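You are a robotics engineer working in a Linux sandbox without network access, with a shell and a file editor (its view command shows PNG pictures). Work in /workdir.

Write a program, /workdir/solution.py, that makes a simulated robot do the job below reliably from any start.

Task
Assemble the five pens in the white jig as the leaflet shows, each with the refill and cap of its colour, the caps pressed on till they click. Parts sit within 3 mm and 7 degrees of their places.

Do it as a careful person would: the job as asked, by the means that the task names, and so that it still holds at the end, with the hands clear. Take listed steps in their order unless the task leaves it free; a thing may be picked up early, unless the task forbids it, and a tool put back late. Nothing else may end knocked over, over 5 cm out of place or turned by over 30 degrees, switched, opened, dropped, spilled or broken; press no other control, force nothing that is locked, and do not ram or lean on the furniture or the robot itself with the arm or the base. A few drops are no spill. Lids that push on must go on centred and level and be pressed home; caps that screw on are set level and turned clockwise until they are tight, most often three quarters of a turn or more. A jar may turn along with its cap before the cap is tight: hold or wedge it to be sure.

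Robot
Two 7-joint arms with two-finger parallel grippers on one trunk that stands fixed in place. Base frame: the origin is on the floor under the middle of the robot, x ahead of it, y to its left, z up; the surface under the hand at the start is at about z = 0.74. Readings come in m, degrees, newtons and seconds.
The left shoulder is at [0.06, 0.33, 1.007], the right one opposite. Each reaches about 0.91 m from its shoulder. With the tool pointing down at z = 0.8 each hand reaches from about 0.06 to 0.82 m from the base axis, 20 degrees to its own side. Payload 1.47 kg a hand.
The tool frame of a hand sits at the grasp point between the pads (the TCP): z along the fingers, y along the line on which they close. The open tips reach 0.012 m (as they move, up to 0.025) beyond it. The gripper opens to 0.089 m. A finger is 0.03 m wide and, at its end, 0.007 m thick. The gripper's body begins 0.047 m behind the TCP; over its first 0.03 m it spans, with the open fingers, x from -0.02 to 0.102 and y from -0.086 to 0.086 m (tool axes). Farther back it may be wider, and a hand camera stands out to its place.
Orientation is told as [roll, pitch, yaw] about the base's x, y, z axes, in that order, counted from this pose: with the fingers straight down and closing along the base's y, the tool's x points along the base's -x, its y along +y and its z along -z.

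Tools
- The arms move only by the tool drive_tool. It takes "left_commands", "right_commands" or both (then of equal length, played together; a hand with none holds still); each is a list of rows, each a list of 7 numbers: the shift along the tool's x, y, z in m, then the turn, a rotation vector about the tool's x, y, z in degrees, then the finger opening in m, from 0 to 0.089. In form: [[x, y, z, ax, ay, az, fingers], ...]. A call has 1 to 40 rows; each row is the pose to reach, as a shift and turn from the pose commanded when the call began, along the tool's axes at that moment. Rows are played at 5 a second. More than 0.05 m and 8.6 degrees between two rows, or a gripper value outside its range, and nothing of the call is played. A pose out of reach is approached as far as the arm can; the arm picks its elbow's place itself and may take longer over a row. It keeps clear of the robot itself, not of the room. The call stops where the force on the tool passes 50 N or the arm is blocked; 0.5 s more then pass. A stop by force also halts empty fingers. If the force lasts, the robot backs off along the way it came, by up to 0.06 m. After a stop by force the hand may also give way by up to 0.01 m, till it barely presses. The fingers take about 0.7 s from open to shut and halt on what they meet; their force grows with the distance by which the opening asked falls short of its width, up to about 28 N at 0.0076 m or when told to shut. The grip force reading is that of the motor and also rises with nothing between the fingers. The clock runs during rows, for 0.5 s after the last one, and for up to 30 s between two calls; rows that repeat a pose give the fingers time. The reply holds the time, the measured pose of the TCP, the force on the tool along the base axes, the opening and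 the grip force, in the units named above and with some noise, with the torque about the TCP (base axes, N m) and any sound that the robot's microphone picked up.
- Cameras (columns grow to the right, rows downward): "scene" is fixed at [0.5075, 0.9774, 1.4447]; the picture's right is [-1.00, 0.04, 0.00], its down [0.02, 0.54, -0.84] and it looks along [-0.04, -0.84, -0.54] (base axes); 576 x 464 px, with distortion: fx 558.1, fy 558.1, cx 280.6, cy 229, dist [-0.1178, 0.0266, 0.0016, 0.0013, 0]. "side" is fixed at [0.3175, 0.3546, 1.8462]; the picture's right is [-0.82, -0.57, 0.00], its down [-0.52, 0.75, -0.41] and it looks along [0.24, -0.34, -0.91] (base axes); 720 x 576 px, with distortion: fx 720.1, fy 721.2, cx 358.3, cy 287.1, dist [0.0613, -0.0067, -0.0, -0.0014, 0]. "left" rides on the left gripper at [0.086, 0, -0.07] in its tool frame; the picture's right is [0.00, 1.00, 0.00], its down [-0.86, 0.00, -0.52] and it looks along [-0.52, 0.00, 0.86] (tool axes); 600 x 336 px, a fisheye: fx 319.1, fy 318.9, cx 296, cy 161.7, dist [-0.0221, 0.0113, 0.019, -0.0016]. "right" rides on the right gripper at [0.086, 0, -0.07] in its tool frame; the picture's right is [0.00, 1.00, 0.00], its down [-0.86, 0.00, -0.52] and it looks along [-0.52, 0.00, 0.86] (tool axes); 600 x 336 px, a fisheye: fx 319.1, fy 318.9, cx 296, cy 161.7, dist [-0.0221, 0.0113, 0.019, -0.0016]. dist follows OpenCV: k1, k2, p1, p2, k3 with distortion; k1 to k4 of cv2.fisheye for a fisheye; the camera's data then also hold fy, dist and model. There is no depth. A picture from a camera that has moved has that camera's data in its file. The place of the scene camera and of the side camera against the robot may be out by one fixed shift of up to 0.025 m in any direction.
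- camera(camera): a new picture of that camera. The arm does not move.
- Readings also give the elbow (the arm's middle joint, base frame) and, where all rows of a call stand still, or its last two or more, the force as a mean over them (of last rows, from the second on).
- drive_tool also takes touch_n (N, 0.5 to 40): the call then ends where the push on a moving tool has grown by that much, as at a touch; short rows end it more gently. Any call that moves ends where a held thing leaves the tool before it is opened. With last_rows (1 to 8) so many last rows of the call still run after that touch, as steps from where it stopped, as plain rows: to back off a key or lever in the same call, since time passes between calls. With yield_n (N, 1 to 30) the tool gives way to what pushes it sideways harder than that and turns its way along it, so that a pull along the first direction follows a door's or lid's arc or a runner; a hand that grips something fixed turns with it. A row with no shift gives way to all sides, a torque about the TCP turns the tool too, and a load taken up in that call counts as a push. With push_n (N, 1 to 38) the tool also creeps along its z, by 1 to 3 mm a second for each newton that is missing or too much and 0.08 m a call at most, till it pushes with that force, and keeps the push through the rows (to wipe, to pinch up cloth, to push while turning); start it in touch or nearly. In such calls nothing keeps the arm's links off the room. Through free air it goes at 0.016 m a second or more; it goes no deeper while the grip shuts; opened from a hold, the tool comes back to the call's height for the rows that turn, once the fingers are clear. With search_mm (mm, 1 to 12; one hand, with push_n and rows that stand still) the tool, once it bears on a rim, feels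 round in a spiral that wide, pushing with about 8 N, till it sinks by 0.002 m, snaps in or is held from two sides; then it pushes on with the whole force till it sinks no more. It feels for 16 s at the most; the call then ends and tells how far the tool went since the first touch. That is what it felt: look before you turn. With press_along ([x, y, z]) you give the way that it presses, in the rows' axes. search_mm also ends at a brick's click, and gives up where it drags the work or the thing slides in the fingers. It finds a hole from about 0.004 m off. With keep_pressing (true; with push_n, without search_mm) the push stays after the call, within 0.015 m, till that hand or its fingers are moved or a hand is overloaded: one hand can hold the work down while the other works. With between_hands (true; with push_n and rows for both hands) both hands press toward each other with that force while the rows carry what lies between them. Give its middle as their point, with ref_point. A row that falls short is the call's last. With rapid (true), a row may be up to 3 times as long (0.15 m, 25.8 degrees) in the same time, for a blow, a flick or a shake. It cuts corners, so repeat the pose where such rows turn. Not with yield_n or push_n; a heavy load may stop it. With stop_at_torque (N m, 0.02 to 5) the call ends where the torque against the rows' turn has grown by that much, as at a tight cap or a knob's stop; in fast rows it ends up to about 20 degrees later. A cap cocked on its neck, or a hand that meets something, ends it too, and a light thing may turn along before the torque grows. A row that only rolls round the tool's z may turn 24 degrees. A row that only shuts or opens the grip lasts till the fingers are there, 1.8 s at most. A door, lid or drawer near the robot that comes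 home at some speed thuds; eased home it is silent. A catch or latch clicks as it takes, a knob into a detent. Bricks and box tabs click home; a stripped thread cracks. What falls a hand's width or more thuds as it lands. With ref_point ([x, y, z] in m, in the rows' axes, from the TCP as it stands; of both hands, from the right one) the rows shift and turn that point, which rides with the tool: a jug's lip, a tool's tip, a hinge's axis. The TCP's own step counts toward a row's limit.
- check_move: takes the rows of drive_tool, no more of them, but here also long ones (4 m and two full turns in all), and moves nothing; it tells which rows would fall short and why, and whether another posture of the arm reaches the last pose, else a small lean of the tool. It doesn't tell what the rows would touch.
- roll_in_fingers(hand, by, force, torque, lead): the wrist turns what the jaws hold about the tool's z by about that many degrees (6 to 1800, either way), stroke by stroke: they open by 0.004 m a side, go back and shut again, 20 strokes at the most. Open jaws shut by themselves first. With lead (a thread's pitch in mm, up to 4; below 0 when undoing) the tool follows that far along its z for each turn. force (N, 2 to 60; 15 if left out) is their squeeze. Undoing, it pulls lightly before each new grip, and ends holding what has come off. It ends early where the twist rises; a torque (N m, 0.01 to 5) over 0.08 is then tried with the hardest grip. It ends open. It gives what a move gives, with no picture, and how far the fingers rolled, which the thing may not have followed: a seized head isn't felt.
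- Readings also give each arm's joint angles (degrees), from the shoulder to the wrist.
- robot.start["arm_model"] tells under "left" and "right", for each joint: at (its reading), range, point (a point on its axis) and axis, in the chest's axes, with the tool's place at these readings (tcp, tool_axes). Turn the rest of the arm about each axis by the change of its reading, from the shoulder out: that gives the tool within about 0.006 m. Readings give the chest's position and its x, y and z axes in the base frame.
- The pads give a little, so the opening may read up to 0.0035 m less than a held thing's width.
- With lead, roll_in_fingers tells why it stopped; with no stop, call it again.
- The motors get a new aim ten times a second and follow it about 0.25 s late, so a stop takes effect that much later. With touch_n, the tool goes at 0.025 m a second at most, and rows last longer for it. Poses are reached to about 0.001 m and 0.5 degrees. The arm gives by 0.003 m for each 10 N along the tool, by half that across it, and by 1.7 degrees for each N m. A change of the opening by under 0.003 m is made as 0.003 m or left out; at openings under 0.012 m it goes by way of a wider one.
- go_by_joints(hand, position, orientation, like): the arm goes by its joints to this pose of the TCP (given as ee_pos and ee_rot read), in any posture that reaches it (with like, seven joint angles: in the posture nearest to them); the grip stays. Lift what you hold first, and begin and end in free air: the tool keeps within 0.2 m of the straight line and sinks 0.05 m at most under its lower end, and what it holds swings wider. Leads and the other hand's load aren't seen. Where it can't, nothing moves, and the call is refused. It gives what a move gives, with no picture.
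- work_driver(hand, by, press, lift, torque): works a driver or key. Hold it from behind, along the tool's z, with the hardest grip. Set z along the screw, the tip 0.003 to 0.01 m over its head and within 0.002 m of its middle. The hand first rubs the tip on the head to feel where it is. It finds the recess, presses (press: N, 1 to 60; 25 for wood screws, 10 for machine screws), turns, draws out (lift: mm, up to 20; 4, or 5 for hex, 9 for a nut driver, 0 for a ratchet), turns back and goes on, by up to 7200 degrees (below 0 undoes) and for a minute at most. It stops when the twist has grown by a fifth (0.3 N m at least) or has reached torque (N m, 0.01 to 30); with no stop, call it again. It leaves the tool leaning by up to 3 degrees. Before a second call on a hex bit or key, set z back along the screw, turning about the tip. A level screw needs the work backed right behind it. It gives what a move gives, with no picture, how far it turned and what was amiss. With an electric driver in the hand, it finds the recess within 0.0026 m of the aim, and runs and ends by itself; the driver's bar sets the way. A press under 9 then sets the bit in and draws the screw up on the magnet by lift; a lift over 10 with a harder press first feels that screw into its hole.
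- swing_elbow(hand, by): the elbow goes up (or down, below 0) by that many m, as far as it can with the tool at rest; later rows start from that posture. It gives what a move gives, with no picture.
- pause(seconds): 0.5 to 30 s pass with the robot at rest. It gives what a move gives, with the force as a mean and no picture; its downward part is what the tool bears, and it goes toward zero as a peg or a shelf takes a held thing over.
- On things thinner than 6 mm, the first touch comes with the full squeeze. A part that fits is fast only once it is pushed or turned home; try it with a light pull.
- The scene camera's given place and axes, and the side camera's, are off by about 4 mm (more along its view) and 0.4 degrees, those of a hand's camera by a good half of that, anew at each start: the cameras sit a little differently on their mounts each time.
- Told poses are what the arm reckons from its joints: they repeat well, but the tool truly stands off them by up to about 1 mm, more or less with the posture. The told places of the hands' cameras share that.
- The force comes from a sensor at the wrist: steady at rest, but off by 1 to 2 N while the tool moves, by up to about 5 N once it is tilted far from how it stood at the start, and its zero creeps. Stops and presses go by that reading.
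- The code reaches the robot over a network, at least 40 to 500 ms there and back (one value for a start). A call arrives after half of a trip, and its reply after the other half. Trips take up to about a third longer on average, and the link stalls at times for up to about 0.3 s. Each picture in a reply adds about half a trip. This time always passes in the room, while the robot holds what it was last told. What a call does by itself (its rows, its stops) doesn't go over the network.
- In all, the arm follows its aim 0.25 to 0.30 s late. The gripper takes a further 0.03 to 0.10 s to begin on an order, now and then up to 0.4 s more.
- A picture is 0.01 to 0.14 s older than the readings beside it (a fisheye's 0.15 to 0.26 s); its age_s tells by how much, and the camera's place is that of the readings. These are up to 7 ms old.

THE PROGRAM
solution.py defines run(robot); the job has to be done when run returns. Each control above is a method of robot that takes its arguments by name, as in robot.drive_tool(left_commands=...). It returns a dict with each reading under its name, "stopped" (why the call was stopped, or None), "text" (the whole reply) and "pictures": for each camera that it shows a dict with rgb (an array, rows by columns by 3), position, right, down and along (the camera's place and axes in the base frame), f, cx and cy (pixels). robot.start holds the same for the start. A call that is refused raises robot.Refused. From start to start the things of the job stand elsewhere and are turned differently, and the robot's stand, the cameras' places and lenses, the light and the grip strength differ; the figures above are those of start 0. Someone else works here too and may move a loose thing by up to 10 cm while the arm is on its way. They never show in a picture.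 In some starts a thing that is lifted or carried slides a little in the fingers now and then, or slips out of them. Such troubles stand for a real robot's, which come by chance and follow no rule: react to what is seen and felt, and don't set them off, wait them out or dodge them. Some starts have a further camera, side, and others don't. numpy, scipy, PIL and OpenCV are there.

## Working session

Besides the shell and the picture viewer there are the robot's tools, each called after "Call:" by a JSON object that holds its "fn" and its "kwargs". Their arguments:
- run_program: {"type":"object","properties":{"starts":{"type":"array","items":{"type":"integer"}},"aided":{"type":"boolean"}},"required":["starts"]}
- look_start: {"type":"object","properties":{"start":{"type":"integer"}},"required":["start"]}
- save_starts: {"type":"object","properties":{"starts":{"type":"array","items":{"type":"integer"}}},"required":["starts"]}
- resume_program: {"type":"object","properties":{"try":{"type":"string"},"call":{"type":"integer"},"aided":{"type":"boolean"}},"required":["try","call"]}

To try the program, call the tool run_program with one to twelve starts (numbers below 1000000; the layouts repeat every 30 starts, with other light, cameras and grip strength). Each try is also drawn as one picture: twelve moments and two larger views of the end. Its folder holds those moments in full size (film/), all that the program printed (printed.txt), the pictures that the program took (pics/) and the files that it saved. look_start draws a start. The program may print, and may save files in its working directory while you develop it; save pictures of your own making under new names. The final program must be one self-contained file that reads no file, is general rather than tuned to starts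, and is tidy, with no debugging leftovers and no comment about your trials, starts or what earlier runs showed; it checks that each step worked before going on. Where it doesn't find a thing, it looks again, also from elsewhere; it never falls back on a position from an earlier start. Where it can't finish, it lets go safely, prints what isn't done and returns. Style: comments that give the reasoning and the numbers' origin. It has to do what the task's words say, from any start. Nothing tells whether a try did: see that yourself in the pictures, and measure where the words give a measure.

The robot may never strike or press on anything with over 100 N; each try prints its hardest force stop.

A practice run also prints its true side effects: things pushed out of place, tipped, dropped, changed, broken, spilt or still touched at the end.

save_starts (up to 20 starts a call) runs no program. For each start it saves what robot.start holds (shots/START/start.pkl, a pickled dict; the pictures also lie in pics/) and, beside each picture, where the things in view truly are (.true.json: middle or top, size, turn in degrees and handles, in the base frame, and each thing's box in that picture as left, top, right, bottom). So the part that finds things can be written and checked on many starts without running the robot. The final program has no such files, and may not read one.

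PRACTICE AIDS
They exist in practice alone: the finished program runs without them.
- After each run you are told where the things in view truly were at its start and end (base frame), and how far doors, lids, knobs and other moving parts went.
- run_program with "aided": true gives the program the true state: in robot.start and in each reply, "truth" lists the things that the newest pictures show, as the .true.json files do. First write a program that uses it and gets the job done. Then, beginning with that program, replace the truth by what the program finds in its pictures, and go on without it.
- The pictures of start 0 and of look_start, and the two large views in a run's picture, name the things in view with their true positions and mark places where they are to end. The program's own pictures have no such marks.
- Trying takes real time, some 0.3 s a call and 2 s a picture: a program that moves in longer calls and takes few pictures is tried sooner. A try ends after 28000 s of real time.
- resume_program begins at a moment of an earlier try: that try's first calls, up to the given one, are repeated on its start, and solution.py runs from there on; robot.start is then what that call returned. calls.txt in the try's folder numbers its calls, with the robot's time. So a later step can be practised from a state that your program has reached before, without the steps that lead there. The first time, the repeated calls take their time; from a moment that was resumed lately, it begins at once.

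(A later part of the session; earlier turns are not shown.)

```bash
cd /workdir && wc -l src/*.py && cat build.sh exp.sh && cat src/a_head.py src/e_hand.py
```

```text
   168 src/a_head.py
   239 src/b_vision.py
   321 src/c_things.py
   146 src/d_stray.py
   270 src/e_hand.py
   264 src/f_cell.py
   214 src/g_plan.py
   316 src/h_work.py
    99 src/z_dev.py
  2037 total
#!/bin/bash
cd /workdir
if [ "$1" = final ]; then cat src/[a-y]_*.py > solution.py; else cat src/[a-z]_*.py > solution.py; fi
python3 -c "import ast;ast.parse(open('solution.py').read())" && wc -l solution.py
#!/bin/bash
cd /workdir; cat src/[a-z]_*.py exp/$1.py > solution.py; python3 -c "import ast;ast.parse(open('solution.py').read())"
"""Assemble five pens in the white jig: barrels, refills, centre rings, caps.

Everything is found with the two hand cameras. Each camera is first calibrated
on the jig; after that the known shapes of the kit are fitted to the edges in
its pictures. A part is taken from its rack, looked at in the fingers, lowered
into its place by touch and looked at again. One that slips out of the fingers
is searched for and picked up where it lies. Lengths are in m and angles in
degrees, in the base frame unless said otherwise.
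"""
import copy
import functools
import itertools
from collections import namedtuple

import cv2
import numpy as np
from scipy.optimize import least_squares, linear_sum_assignment
from scipy.spatial.transform import Rotation

MM = 0.001
AHEAD, LEFT, UP = np.eye(3)

# ---------------------------------------------------------------- the kit
# Sizes are those of the kit, measured by triangulation and by touch.
TABLE = 0.740
PENS = 5
PITCH = 40 * MM                     # between neighbours, in the jig and in both racks
JIG_TOP = TABLE + 50 * MM
NECK_TOP = TABLE + 92 * MM          # of a barrel in the jig
REFILL_TOP = TABLE + 122 * MM       # of a refill in its barrel
PIVOT = TABLE + 22 * MM             # a pen rocks in its hole about this height, by up to 2 degrees
HOLE_RADIUS, DOT_RADIUS = 7.5 * MM, 6 * MM
DOT_OFFSET = 23.5 * MM              # from each hole to its colour dot
RACK_SIZE = (210 * MM, 100 * MM)

# A part is a stack of cylinders. Places on it count from its foot, which is its lower end in the pen.
Section = namedtuple("Section", "low high radius paint")
Kind = namedtuple("Kind", [
    "name", "length", "width", "sections",
    "stored", "side",               # in the rack: the height of the foot, the row's place across the rack
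    "seated",                       # the height of the foot in the finished pen
    "entry",                        # the height of what it has to pass first on its way down
    "freed", "caught",              # the foot is lowered to the first height; from the second on it is safely in
    "tips",                         # where the fingertips end when it is taken standing
    "station",                      # where they touch the table when it is taken lying
])


def sections(*rows):
    return tuple(Section(low * MM, high * MM, radius * MM, paint) for low, high, radius, paint in rows)


# The barrel drops its last few mm by itself, which leaves it free of side load.
BARREL = Kind("barrel", 86 * MM, 14 * MM,
              sections((18, 70, 6.8, "own"), (70, 85.7, 5.1, "brass"), (0, 18, 3, "chrome")),
              stored=TABLE + 6 * MM, side=26 * MM, seated=TABLE + 6 * MM, entry=JIG_TOP,
              freed=TABLE + 12 * MM, caught=TABLE + 30 * MM, tips=48 * MM, station=64 * MM)
# The barrel's bore narrows 28 mm below the neck. A refill that is pushed there
# may wedge, while a free one slides by; so it is let go above that step.
REFILL = Kind("refill", 98 * MM, 5.5 * MM, sections((11, 96.5, 2.7, "own"), (0, 11, 1.2, "chrome")),
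              stored=TABLE + 6 * MM, side=-26 * MM, seated=TABLE + 24 * MM, entry=NECK_TOP,
              freed=NECK_TOP - 22 * MM, caught=NECK_TOP - 12 * MM, tips=72 * MM, station=55 * MM)
RING = Kind("ring", 8 * MM, 17 * MM, sections((0.5, 8, 8.2, "brass")),
            stored=TABLE + 24 * MM, side=26 * MM, seated=TABLE + 76 * MM, entry=REFILL_TOP,
            freed=TABLE + 74 * MM, caught=TABLE + 82 * MM, tips=-6.5 * MM, station=4 * MM)
CAP = Kind("cap", 61 * MM, 14 * MM, sections((0, 54, 6.8, "own"), (54, 61, 5.5, "chrome")),
           stored=TABLE + 14 * MM, side=-26 * MM, seated=TABLE + 84 * MM, entry=REFILL_TOP,
           freed=TABLE + 82 * MM, caught=TABLE + 89 * MM, tips=22 * MM, station=24 * MM)
KINDS = (BARREL, REFILL, RING, CAP)     # in the leaflet's order

# A tint is the direction in RGB along which a surface stands out from grey surroundings.
DARK = -np.ones(3) / 3
BRASS = np.array([0.606, 0.170, -0.776])


class Trouble(Exception):
    """A step did not work out."""


# ---------------------------------------------------------------- geometry
def unit(vector):
    return vector / np.linalg.norm(vector, axis=-1, keepdims=True)


def level(point, height):
    return np.array([point[0], point[1], height])


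def heading(vector):
    return np.degrees(np.arctan2(vector[1], vector[0]))


def wrap(angle):
    return (angle + 180) % 360 - 180


def turn(yaw):
    """The rotation about the vertical by this angle."""
    cos, sin = np.cos(np.radians(yaw)), np.sin(np.radians(yaw))
    return np.array([[cos, -sin, 0.0], [sin, cos, 0.0], [0.0, 0.0, 1.0]])


def across(axis):
    """Two directions at right angles to an axis, or to each of several."""
    first = unit(np.cross(axis, [0.01, 0.003, 1]))
    return first, np.cross(axis, first)


def tool_axes(roll, pitch, yaw):
    """The tool's axes, as columns, for an orientation as the robot tells it."""
    return Rotation.from_euler("xyz", [roll, pitch, yaw], degrees=True).as_matrix() @ np.diag([-1.0, 1, -1])


class Pose(namedtuple("Pose", "position pitch yaw")):
    """A pose of the tool in which the fingers close on a level line. The yaw counts whole turns too."""

    @property
    def axes(self):
        return tool_axes(0, self.pitch, self.yaw)

    def at(self, position):
        return self._replace(position=position)

    def at_height(self, height):
        return self.at(level(self.position, height))


def crossing(start, change, low, high):
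    """From which share to which share of its way a ray lies between two bounds."""
    return np.sort([(low - start) / (change + 1e-12), (high - start) / (change + 1e-12)], axis=0)


SHORT_OF = 0.995                    # sight lines end just short of a point, so that its own surface spares it


class Cylinder(namedtuple("Cylinder", "foot axis low high radius")):
    def distance(self, points):
        along = (points - self.foot) @ self.axis
        aside = np.linalg.norm(points - self.foot - along[:, None] * self.axis, axis=1)
        return np.max([aside - self.radius, self.low - along, along - self.high], axis=0)

    def hides(self, eye, points):
        ray = points - eye
        start, rise = (eye - self.foot) @ self.axis, ray @ self.axis
        first, last = np.clip(crossing(start, rise, self.low, self.high), 0, SHORT_OF)
        origin, flat = eye - self.foot - start * self.axis, ray - rise[:, None] * self.axis
        nearest = np.clip(-(flat @ origin) / ((flat ** 2).sum(axis=1) + 1e-12), first, last)
        return (first < last) & (np.linalg.norm(origin + nearest[:, None] * flat, axis=1) < self.radius + 0.5 * MM)


class Block(namedtuple("Block", "middle yaw size")):
    """An upright box, given by the middle of its top."""

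    def distance(self, points):
        local = (points - self.middle) @ turn(self.yaw)
        return np.maximum((np.abs(local[:, :2]) - np.array(self.size) / 2).max(axis=1), local[:, 2])

    def hides(self, eye, points):
        half = np.array(self.size) / 2
        first, last = crossing((eye - self.middle) @ turn(self.yaw), (points - eye) @ turn(self.yaw),
                               np.append(-half, -1), np.append(half, 0))
        return np.maximum(first.max(axis=1), 0) < np.minimum(last.min(axis=1), SHORT_OF)


def solids_of(things):
    return {key: solid for thing in things for key, solid in thing.solids().items()}


# ---------------------------------------------------------------- the hands
SHOULDER = np.array([0.06, 0.33, 1.007])            # the left one; the right one lies opposite
PARK = np.array([0.36, 0.40, 1.06])                 # where its hand waits, clear of the other arm
READY = np.array([0.50, 0.15, 1.06])                # here the upper arm stands upright, far from any wall
WINDING = 165                                       # the last joint may go this far each way; it ends at 175 degrees
# From the arm model: the wrist's centre lies 0.247 m behind the TCP and 0.076 m
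# toward the shoulder, and the stretched arm holds it 0.649 m from the shoulder.
WRIST_BACK, WRIST_ASIDE, REACH = 0.247, 0.076, 0.632
FOLDED = 0.24                       # with the wrist nearer than this, small moves swing the elbow far out
CAMERA = np.array([0.086, 0, -0.07])                # in the tool frame
STEEP = 35                          # a tool that leans more than this brings the wrist near to straight
CLEAR = TABLE + 0.195               # with the TCP this high the fingertips pass 25 mm over a finished pen
OVERHEAD = TABLE + 0.24             # and here a part may swing in the fingers, too


@functools.lru_cache
def hand_points(opening):
    """Points on the hull of a hand, in the tool frame. The space between the fingers counts as filled."""
    half = opening / 2 / MM
    # Each piece is a run of cross sections in mm: (least x, greatest x, half width in y, z).
    pads = (-15, 15, half + 7, 24.8), (-15, 15, half + 7, -15)
    fingers = (-9, 9, half + 13, 12.5), (-9, 9, half + 13, -14), (-13, 13, half + 53, -39)
    body = (-22, 22, 55, -47), (-55, 40, 50, -85), (-55, 45, 45, -220)
    camera = (70, 104, 18, -55), (35, 104, 18, -100)
    points = []
    for piece, step in ((pads, 5), (fingers, 6), (body, 10), (camera, 8)):
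        def spaced(first, last):
            return np.linspace(first, last, int(np.abs(np.subtract(last, first)).max() / step) + 2)

        for low, high, side, z in np.vstack([spaced(*pair) for pair in zip(piece, piece[1:])]):
            points += [(x, y, z) for x in spaced(low, high) for y in spaced(-side, side)
                       if x in (low, high) or abs(y) == side or z == piece[0][3]]
    return np.array(points) * MM


def room(pose, opening, solids):
    """The hand's distance from each of some solids in this pose."""
    points = pose.position + hand_points(opening) @ pose.axes.T
    return np.array([solid.distance(points).min() for solid in solids])


def lowest(pose):
    """The height of the hand's lowest point in this pose."""
    return (pose.position + hand_points(0) @ pose.axes.T)[:, 2].min()


def between(start, stops, step):
    """Poses on straight lines through some stops, close enough to be rows of one call."""
    path = []
    for stop in stops:
        swing = np.hypot(stop.pitch - start.pitch, stop.yaw - start.yaw)
        count = int(max(np.linalg.norm(stop.position - start.position) / step, swing / 7.5)) + 1
        path += [Pose(*(a + share * (b - a) for a, b in zip(start, stop))) for share in np.arange(1, count + 1) / count]
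        start = stop
    return path


class Link:
    """The calls to the robot, with its latest readings."""

    def __init__(self, robot):
        self.robot, self.reading = robot, robot.start
        self.clicks = 0

    def call(self, control, **arguments):
        try:
            self.reading = getattr(self.robot, control)(**arguments)
        except self.robot.Refused as refusal:
            raise Trouble(f"{control} was refused: {refusal}") from refusal
        self.clicks += "snap" in str(self.reading.get("heard"))
        return self.reading["stopped"]

    def picture(self, camera):
        return self.robot.camera(camera=camera)["pictures"][camera]


class Hand:
    """One arm with its gripper and camera."""

    def __init__(self, link, name):
        self.link, self.name = link, name
        self.side = 1 if name == "left" else -1
        self.shoulder = SHOULDER * [1, self.side, 1]
        self.asked, self.yaw, self.parked = WIDE, 0.0, False
        self.held = None
        self.mount, self.gain = np.zeros(6), None
        self.offset = np.zeros(3)   # the two arms' reckonings differ by a millimetre or two

    # ---- readings

    def read(self, what):
        return self.link.reading[f"{self.name}_{what}"]

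    @property
    def position(self):
        return self.read("ee_pos") + self.offset

    @property
    def axes(self):
        return tool_axes(*self.read("ee_rot"))

    @property
    def pose(self):
        roll, pitch, yaw = self.read("ee_rot")
        return Pose(self.position, pitch, self.yaw + wrap(yaw - self.yaw))

    @property
    def opening(self):
        return self.read("opening")

    @property
    def load(self):
        """The force with which the work pushes the tool up."""
        return self.read("contact_force")[2]

    @property
    def askew(self):
        """Whether the upper arm has rolled so far that the shoulder's joints may run into their ends."""
        return abs(self.read("joint angles")[2]) > 80

    def look(self):
        view = View(self.link.picture(self.name), self)
        if self.gain is None:       # the grey table fills most of a first, wide view
            self.gain = view.gain = 110 / np.median(view.raw[view.free > 0], axis=0)
        return view

    # ---- what the arm can do

    def bearing(self, point):
        return heading(point - self.shoulder)

    def facing(self, point, twist, pitch=0):
        """A pose at this point, or as near as the arm reaches, with its yaw counted from the arm's bearing."""
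        pose = Pose(point, pitch, self.bearing(point) + twist)
        while self.stretch(pose) < FOLDED:
            pose = pose.at(pose.position + 2 * MM * turn(self.bearing(point))[:, 0])
        return self.within_reach(pose)

    def stretch(self, pose):
        """How far the wrist's centre lies from the shoulder in this pose."""
        along = pose.axes[:, 2]
        way = pose.position - WRIST_BACK * along - self.shoulder
        return np.linalg.norm(way - WRIST_ASIDE * unit(way - (way @ along) * along))

    def within_reach(self, pose):
        """The pose, drawn toward the shoulder as far as need be."""
        inward = unit(level(self.shoulder - pose.position, 0))
        while self.stretch(pose) > REACH + 10 * MM:
            pose = pose.at(pose.position + 2 * MM * inward)
        return pose

    def unwound(self, pose):
        """The pose, turned back as far as the last joint needs it."""
        middle = self.bearing(pose.position) - 180
        return pose._replace(yaw=np.clip(pose.yaw, middle - WINDING, middle + WINDING))

    def strain(self, pose, lift):
        """How awkward a pose is for the arm, which has to rise from it by so much."""
        beyond = self.stretch(pose.at(pose.position + lift * UP)) - REACH
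        cramped = FOLDED - self.stretch(pose)
        # The last joint is in its middle at a twist of -180 degrees. Past its ends the elbow has to swing.
        twist = pose.yaw - self.bearing(pose.position)
        wound = abs(twist + 180) - WINDING
        # Leaning far and straight outward, the tool would come in line with the forearm.
        in_line = abs(pose.pitch) > STEEP and abs(wrap(twist + 180 * (pose.pitch > 0))) < 20
        if beyond > 10 * MM or cramped > 50 * MM or wound > 20 or in_line:
            return np.inf
        return (5 * max(beyond, 0) + 0.6 * max(cramped, 0)) / MM + 0.3 * max(wound, 0) + 0.02 * abs(twist + 18)

    # ---- moving

    def drive(self, rows, **guards):
        rows = [[float(value) for value in (*row, self.asked)] for row in rows]
        stopped = self.link.call("drive_tool", **{f"{self.name}_commands": rows}, **guards)
        self.yaw, self.parked = self.pose.yaw, False
        if self.held and self.opening < self.held.kind.width / 2:
            part, self.held = self.held, None
            part.foot = self.position
            raise Trouble(f"{part} has slipped out of the fingers")
        return stopped

    def row(self, pose):
        """The row that leads from the present pose to this one."""
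        return [*self.axes.T @ (pose.position - self.position),
                *Rotation.from_matrix(self.axes.T @ pose.axes).as_rotvec(degrees=True)]

    def follow(self, stops, step=40 * MM, **guards):
        """Go through these poses. Returns why it stopped, if it did."""
        path = between(self.pose, stops, step)
        # A row is a turn from the call's start, so one call has to stay under half a turn.
        batch = 22 if np.ptp([pose.yaw for pose in path]) > 150 else 32
        for start in range(0, len(path), batch):
            rows = [self.row(pose) for pose in path[start:start + batch]]
            rows += [rows[-1]] * 2  # the arm follows late, and the pictures later still
            # The first row also makes up for a lag or a roll, and may be too long for one.
            count = int(max(np.linalg.norm(rows[0][:3]) / 0.048, np.linalg.norm(rows[0][3:]) / 8.4)) + 1
            rows[:1] = np.linspace(np.zeros(6), rows[0], count + 1)[1:]
            stopped = self.drive(rows[:40], **guards)
            if stopped:
                return stopped
        return None

    def miss(self, goal):
        """How far the tool is off a pose, in units of the arm's accuracy of 1 mm and 0.5 degrees."""
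        row = self.row(goal)
        return max(np.linalg.norm(row[:3]) / MM, np.linalg.norm(row[3:]) / 0.5)

    def go(self, goal, via=(), step=40 * MM):
        """Move through free air, and check the arrival."""
        stopped = self.follow([*via, goal], step)
        for _ in range(2):
            if not stopped and self.miss(goal) > 2:
                stopped = self.follow([goal], step)
        if stopped or self.miss(goal) > 6:
            raise Trouble(f"the {self.name} hand did not reach {goal.position.round(3)}: {stopped}")

    def rise(self, height, step=20 * MM):
        """Straight up as far as the arm reaches, if the TCP is lower."""
        if self.position[2] < height - 2 * MM:
            path = between(self.pose, [self.pose.at_height(height)], step - 3 * MM)
            self.follow([self.within_reach(pose) for pose in path], 45 * MM)

    def tuck(self):
        """Raise an elbow that has drifted outward, where a wall may stand; in normal work it stays within 0.4 m."""
        if abs(self.read("elbow")[1]) > 0.42:
            self.link.call("swing_elbow", hand=self.name, by=0.3)

    def travel(self, goal, height=CLEAR, via=(), opening=None, wary=False):
        """Up to this height, across by way of some poses, and down to the goal; if wary, by touch."""
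        if self.parked or self.askew and not self.held:
            self.straighten(READY)
        steep = max(abs(self.pose.pitch), abs(goal.pitch)) > STEEP
        height = max(height, OVERHEAD * steep)
        self.rise(height)
        self.tuck()
        self.asked = opening if opening is not None else self.asked
        high = [pose.at_height(max(height, pose.position[2])) for pose in (self.pose, *map(self.unwound, via), goal)]
        if steep:                   # turning upright keeps the wrist bent the same way all along
            high = [pose._replace(pitch=0) for pose in high] + high[-1:]
        stops = [self.within_reach(pose) for pose in high[1 - steep:]] + [goal] * (not wary)
        self.go(stops[-1], stops[:-1], 30 * MM if self.held else 40 * MM)
        if wary and self.follow([goal], 8 * MM, touch_n=4):
            raise Trouble(f"the {self.name} hand met something above {goal.position.round(3)}")

    def grip(self, opening):
        self.held, self.asked = None, opening
        self.drive([[0] * 6])

    def straighten(self, place):
        """Go by the joints to a place high up, with the elbow up and the last joint wound as the plans expect."""
        self.rise(1.0)
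        self.tuck()
        place = place * [1, self.side, 1]
        bearing = float(self.bearing(place))
        joints = [-self.side * bearing, -20, 0, 125, 0, 80, self.side * 155]
        stopped = self.link.call("go_by_joints", hand=self.name, position=place.tolist(),
                                 orientation=[0, 0, bearing - 25], like=joints)
        if stopped:
            raise Trouble(f"the {self.name} arm was {stopped}")
        self.yaw, self.parked = bearing - 25, False

    def park(self):
        """Get out of the other hand's way."""
        if not self.parked:
            if self.askew:          # on the direct way the elbow would sweep far out
                self.straighten(READY)
            self.straighten(PARK)
            self.parked = True
```

```bash
cd /workdir && cat src/h_work.py
```

```text
# ---------------------------------------------------------------- the work
TRIES = 16                          # picks and searches for one part


class Assembly(Planner):
    """The steps of the job."""

    def __init__(self, robot):
        super().__init__(robot)
        self.hold = None            # of the part that a hand has at present

    # ---- picking

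    def sight(self, view, part):
        """Measure a part that is about to be gripped."""
        modes = part.swaying(0.5 * MM, 1.5 * MM) if part.state == STORED else part.sliding(1.5 * MM)
        if part.locate([view], modes, self.things()) < SEEN:
            raise Trouble(f"{part} is not where it was")

    def grasp(self, part, plan):
        """Shut the fingers on a part as planned."""
        if plan.hand is None:
            raise Trouble(f"no hand can get at {part}")
        hand, kind = self.use(plan.hand), part.kind
        pose = plan.hold.taking(part, plan.take)
        above = pose.position[2] + max(part.foot[2], part.top[2]) + (15 if part.upright else 30) * MM - lowest(pose)
        hand.travel(pose.at_height(above), opening=kind.width + plan.gap, wary=part.state == LOOSE)
        view = hand.look()
        if part.state == STORED:
            part.rack.follow([view], self.things(without=part.rack))
        self.sight(view, part)
        # If the rack was moved, a neighbour may stand in the part's place.
        if np.sum(view.lookup(view.likeness(part), part.face(view, self.things())) - 0.25) < 0:
            raise Trouble(f"something else is in the place of {part}")
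        pose, aim = plan.hold.taking(part, plan.take), part.at(plan.hold.station)
        hand.go(pose.at_height(above))
        hand.follow([pose], 5 * MM, touch_n=4)
        if hand.position[2] > pose.position[2] + max(2.5 * MM, part.bulge * 2 / 3):     # too high to hold it
            raise Trouble(f"the fingers met something above {part}")
        # Things may have been moved meanwhile, so the fingers shut only on what is seen between them.
        if part.upright:
            self.sight(hand.look(), part)
        if np.linalg.norm(part.at(plan.hold.station) - aim) > 3 * MM:
            raise Trouble(f"{part} has moved")
        hand.grip(0)
        # A cap's clip adds 3 mm where a pad meets it.
        if not -2 * MM < hand.opening - kind.width < (4.5 if kind is CAP else 2) * MM:
            hand.grip(kind.width + plan.gap)
            raise Trouble(f"the fingers missed {part}")
        flat = [1, 0, 1]            # the pads centre it
        self.hold = Hold(flat * (hand.axes.T @ (part.foot - hand.position)), unit(flat * (hand.axes.T @ part.axis)),
                         plan.hold.station)

    def shove(self, part, stroke):
        """Feel down with the shut fingertips, and draw them along at that height."""
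        hand, first, last, sink = stroke
        self.use(hand).travel(first.at(first.position + HOVER * UP), opening=0, wary=True)
        hand.follow([first.at(first.position - 4 * MM * UP)], 2 * MM, touch_n=3)
        if hand.position[2] > first.position[2] + 5 * MM:
            raise Trouble(f"the fingers met something near {part}")
        height = hand.position[2] - sink
        hand.follow([first.at_height(height), last.at_height(height)], 5 * MM, touch_n=10 if sink > 0 else 3)
        part.vain.append(part.middle)
        part.foot, part.state, part.misses = hand.position, LOST, part.misses + 1

    def put_down(self, hand):
        """Lay what the hand holds on free table, as flat as may be, with its foot away from the robot."""
        part, hold = hand.held, self.hold
        solids = solids_of(self.things()).values()
        if part.kind in (RING, CAP) and abs(hold.lean) < STEEP:         # these can stand
            pitch, yaw = -hold.lean, 0
        else:
            lying = 90 if hold.lean > -SLANT / 2 else -90
            pitch, yaw = np.clip(lying - hold.lean, -SLANT, SLANT), self.jig.yaw + 90 + lying

        def laying(place):
            pose = Pose(place, pitch, hand.bearing(place) - 180 + wrap(yaw - hand.bearing(place) + 180))
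            laid = part.placed(pose.axes @ hold.foot, pose.axes @ hold.axis)    # counted from the TCP
            below = min(min(laid.foot[2], laid.top[2]) - laid.bulge, lowest(pose.at_height(0)))
            return pose.at(level(place - laid.middle, TABLE - below))

        def worth(place):
            """Room all round, up to 0.1 m, less by how much the arm is cramped."""
            cramped = max(FOLDED - hand.stretch(laying(place)), 0)
            return min(0.1, *(solid.distance(place[None])[0] for solid in solids)) - cramped

        places = itertools.product((OPEN_TABLE, -0.2, -0.13), (0, 0.04, -0.04, 0.08, -0.08))
        place = max((self.jig.at(x, y, TABLE) for x, y in places), key=worth)
        pose = laying(place)
        hand.travel(pose.at(pose.position + HOVER * UP), OVERHEAD)
        hand.follow([pose.at(pose.position - MM * UP)], 3 * MM, touch_n=3)
        hand.grip(part.kind.width + GAP)
        part.foot, part.state = place, LOST

    # ---- setting

    def sight_held(self, hand, view, doubt):
        """Measure how the part lies in the fingers now.

        One camera cannot tell every motion from every other. But a part slides
        downward, by its weight, and a bump turns it about where it is gripped.
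        """
        part, hold = hand.held, self.hold
        part.foot, part.axis = hand.position + hand.axes @ hold.foot, hand.axes @ hold.axis
        side, length = hand.axes[:, 1], part.kind.length
        ahead = np.cross(side, part.axis)
        swing = np.radians(4 if doubt else 1) * ahead
        aside = (0.8 if doubt else 0.4) * MM * side
        modes = [(6 * MM * UP, 6 * MM * UP), (-hold.station * swing, (length - hold.station) * swing),
                 (0.5 * MM * ahead, 0.5 * MM * ahead), (aside, aside), (0.005 * length * side, 0 * UP)]
        if part.locate([view], modes, ()) < SEEN:
            raise Trouble(f"{part} is not seen in the fingers")
        self.hold = hold._replace(foot=hand.axes.T @ (part.foot - hand.position), axis=hand.axes.T @ part.axis)

    def way_in(self, part, hole):
        """The way of the part's foot, from above what it has to pass down to where it is let go."""
        kind = part.kind
        if kind is BARREL:
            return [level(hole, JIG_TOP + 10 * MM), level(hole, kind.freed)]
        neck = self.in_pen(BARREL, part.pen).top
        if kind is REFILL:
            return [neck + 10 * MM * UP, level(neck, kind.freed)]
        # Ring and cap first catch the leaning refill's top, then draw it to the barrel's axis.
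        catch = level(0.8 * self.in_pen(REFILL, part.pen).top + 0.2 * neck, REFILL_TOP)
        return [catch + 10 * MM * UP, catch - 6 * MM * UP, neck + 8 * MM * UP, level(neck, kind.freed)]

    def lower(self, hand, yaw, stray):
        """Carry the held part to its pen and lower it into its place. Returns the hole's middle."""
        part = hand.held
        kind, hole = part.kind, self.jig.hole(part.pen)
        # The way leads in front of the jig, not over the pens.
        start, end = ((point - self.jig.middle) @ turn(self.jig.yaw)[:, 1] for point in (hand.position, hole))
        via = [self.hold.carrying(self.jig.at(-0.1, y, self.skyline()), yaw)
               for y in (np.clip(start, -0.12, 0.12), end)]
        hover = self.hold.carrying(level(hole, kind.entry + HOVER), yaw)
        hand.travel(hover, via[0].position[2], via)
        for attempt in range(7):
            view = hand.look()
            self.sight_held(hand, view, stray or attempt > 0)
            hole, _ = self.sight_pen(view, part.pen, [part])
            # After two misses the aim itself is in doubt, so the tries go round it.
            aside = turn(100 * attempt)[:, 0] * (0.4 * attempt * MM if attempt > 1 else 0)
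            poses = [self.hold.carrying(foot + aside, yaw) for foot in self.way_in(part, hole)]
            hand.go(poses[0])
            hand.follow(poses[1:], 3 * MM, touch_n=4)
            if (hand.position + hand.axes @ self.hold.foot)[2] < kind.caught:
                return hole
            hand.rise(poses[0].position[2], 10 * MM)
            hand.go(self.hold.carrying(level(hole, kind.entry + HOVER), yaw))
        raise Trouble(f"{part} does not go into its place")

    def press(self, hand, pose, limit):
        """Push down in steps of about 2 N till the click or this force; then take the load off.

        Each step also takes back how far the arm has given way to the side.
        """
        def step(down):
            hand.drive([hand.row(pose.at_height(hand.position[2] - down))] * 2)

        zero, start, clicks = hand.load, hand.position[2], self.link.clicks
        for _ in range(25):
            step(2 * MM)
            if self.link.clicks > clicks or hand.load - zero > limit or start - hand.position[2] > 8 * MM:
                break
        for _ in range(6):
            if hand.load - zero < 2:
                break
            step(-min(0.6 * (hand.load - zero), 6) * MM)

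    def set_held(self, hand, yaw, stray):
        """Put the held part in its place, press a cap on if the hold is firm enough, and let go."""
        part, clicks = hand.held, self.link.clicks
        kind = part.kind
        hole = self.lower(hand, yaw, stray)
        upright = self.hold.carrying(hole, yaw)
        if kind is CAP and self.hold.lean < STEEP and self.link.clicks == clicks:
            self.press(hand, upright, 30)
        if kind in (RING, CAP):     # these leave the pen as they were led
            hand.follow([upright.at_height(hand.position[2])])
        hand.grip(kind.width + GAP)
        part.foot, part.axis, part.state = level(hole, kind.seated), UP, LOST
        hand.rise(max(part.top[2], kind.entry, hand.position[2] - FINGERTIP) + 15 * MM + FINGERTIP)
        self.confirm(hand, part)

    def confirm(self, hand, part):
        """Look whether the part and those below it sit in their places."""
        view_point = level(self.seat(part), max(part.top[2], part.kind.entry) + 15 * MM)
        if abs(hand.pose.pitch) > STEEP or np.linalg.norm(hand.position - view_point) > 2 * FINGERTIP:
            hand.travel(self.over(hand, view_point), opening=part.kind.width + GAP)
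        part.state, part.clip = SET, self.jig.yaw
        view = hand.look()
        if not (self.sight_lean([view], part) if part.kind is CAP else self.sight_pen(view, part.pen)[1]):
            raise Trouble(f"{part} is not seen in its place")

    def push(self, part, limit):
        """Press on the top of a standing part with the shut fingertips."""
        hand, clicks = self.nearest(part.top), self.link.clicks
        pose = self.over(hand, part.top)
        hand.travel(pose.at(pose.position + 12 * MM * UP), opening=0)
        hand.follow([pose.at(pose.position - 4 * MM * UP)], 2 * MM, touch_n=3)
        if self.link.clicks == clicks:
            self.press(hand, pose, limit)
        hand.rise(pose.position[2] + 15 * MM, 10 * MM)

    def twist(self, cap):
        """Take a finished pen by its cap, stand it upright and turn its clip the right way."""
        plan = self.plan(cap)
        self.grasp(cap, plan)
        foot, hand = level(cap.at(PIVOT - cap.foot[2]), cap.foot[2]), plan.hand
        try:
            hand.follow([self.hold.carrying(foot, yaw) for yaw in np.linspace(plan.take, plan.put, 5)], touch_n=20)
        finally:
            hand.grip(CAP.width + GAP)
        cap.foot, cap.axis, cap.clip = foot, UP, cap.clip + hand.yaw - plan.take

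    # ---- one part, and all of them

    def advance(self, part):
        """Do what brings the part nearer to its seat from where it is."""
        kind, seat = part.kind, self.seat(part)
        if part.state == LOOSE and part.upright and np.linalg.norm((part.top - seat)[:2]) < 10 * MM:
            if abs(part.foot[2] - kind.seated) < 3.5 * MM:              # it fell into its place
                return self.confirm(self.nearest(seat), part)
            if kind is REFILL and part.foot[2] < kind.caught and part.misses < 3:       # it hangs in the barrel
                self.push(part, 4)
                part.state = LOST
                return None
        stray, plan = part.state == LOOSE, self.plan(part)
        # A cost of 60 means laying it down anew, with a pad within 2 mm of something. That gets two turns in three.
        if stray and plan.cost > (120 if part.misses % 3 else 60):
            # Where one way has not freed the part, the other gets its turn.
            for way in (self.pushing, self.rolling)[::1 if part.misses % 2 else -1]:
                stroke = way(part)
                if stroke:
                    return self.shove(part, stroke)
        self.grasp(part, plan)
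        plan.hand.held, part.state = part, HELD
        return self.put_down(plan.hand) if plan.put is None else self.set_held(plan.hand, plan.put, stray)

    def let_go(self):
        """Put down what a hand still holds."""
        for hand in self.hands:
            if hand.held:
                try:
                    self.put_down(hand)
                except Trouble as trouble:
                    print(f"Letting go: {trouble}.")
                    hand.grip(hand.opening + GAP)

    def install(self, part):
        """Bring a part to its seat from wherever it is or falls. Returns whether that worked."""
        clicks = self.link.clicks
        for _ in range(TRIES):
            try:
                if part.state == LOST and not self.seek(part):
                    print(f"Searched everywhere for {part}.")
                    return False
                self.advance(part)
                if part.state == SET and part.kind is CAP and self.link.clicks == clicks:
                    self.push(part, 28)
                    if self.link.clicks == clicks:
                        raise Trouble(f"{part} did not click")
                if part.state == SET:
                    return True
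            except Trouble as trouble:
                print(f"Trying again: {trouble}.")
                part.vain += [part.middle] * (part.state == LOOSE)
                self.let_go()
                part.state, part.misses = LOST, part.misses + 1
        return False

    def true_up(self, cap):
        """A pen can spin and lean in its hole. Bring its cap well within the allowed 7 degrees and 3 mm."""
        for share in np.linspace(0.5, 0.8, TRIES):      # the rest is left for the error of measurement
            try:
                self.sight_cap(cap)
                aside = np.linalg.norm((cap.middle - self.seat(cap))[:2])
                if abs(wrap(cap.clip - self.jig.yaw)) < 7 * share and aside < 3 * MM * share:
                    return True
                self.twist(cap)
            except Trouble as trouble:
                print(f"Trying again: {trouble}.")
                cap.misses += 1
        return False

    def work(self):
        """Do the job, kind by kind as the leaflet shows. Returns what is not done."""
        for hand in self.hands:
            hand.park()
        for hand in self.racks:
            self.survey(hand)
        undone = {}
        for kind in KINDS:
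            for part in self.parts:
                if part.kind is kind and part.pen not in undone and not self.install(part):
                    undone[part.pen] = f"{part} is not in its place"
        for pen in range(PENS):
            if pen not in undone and not self.true_up(self.in_pen(CAP, pen)):
                undone[pen] = f"pen {pen + 1} does not stand true"
        return list(undone.values())


def run(robot):
    job = Assembly(robot)
    try:
        undone = job.work()
    except Trouble as trouble:
        undone = [str(trouble)]
    for hand in job.hands:
        try:
            hand.park()
        except Trouble as trouble:
            undone.append(f"the {hand.name} hand is not parked, as {trouble}")
    print("Not done: " + "; ".join(undone) + "." if undone else "All five pens are assembled.")
```

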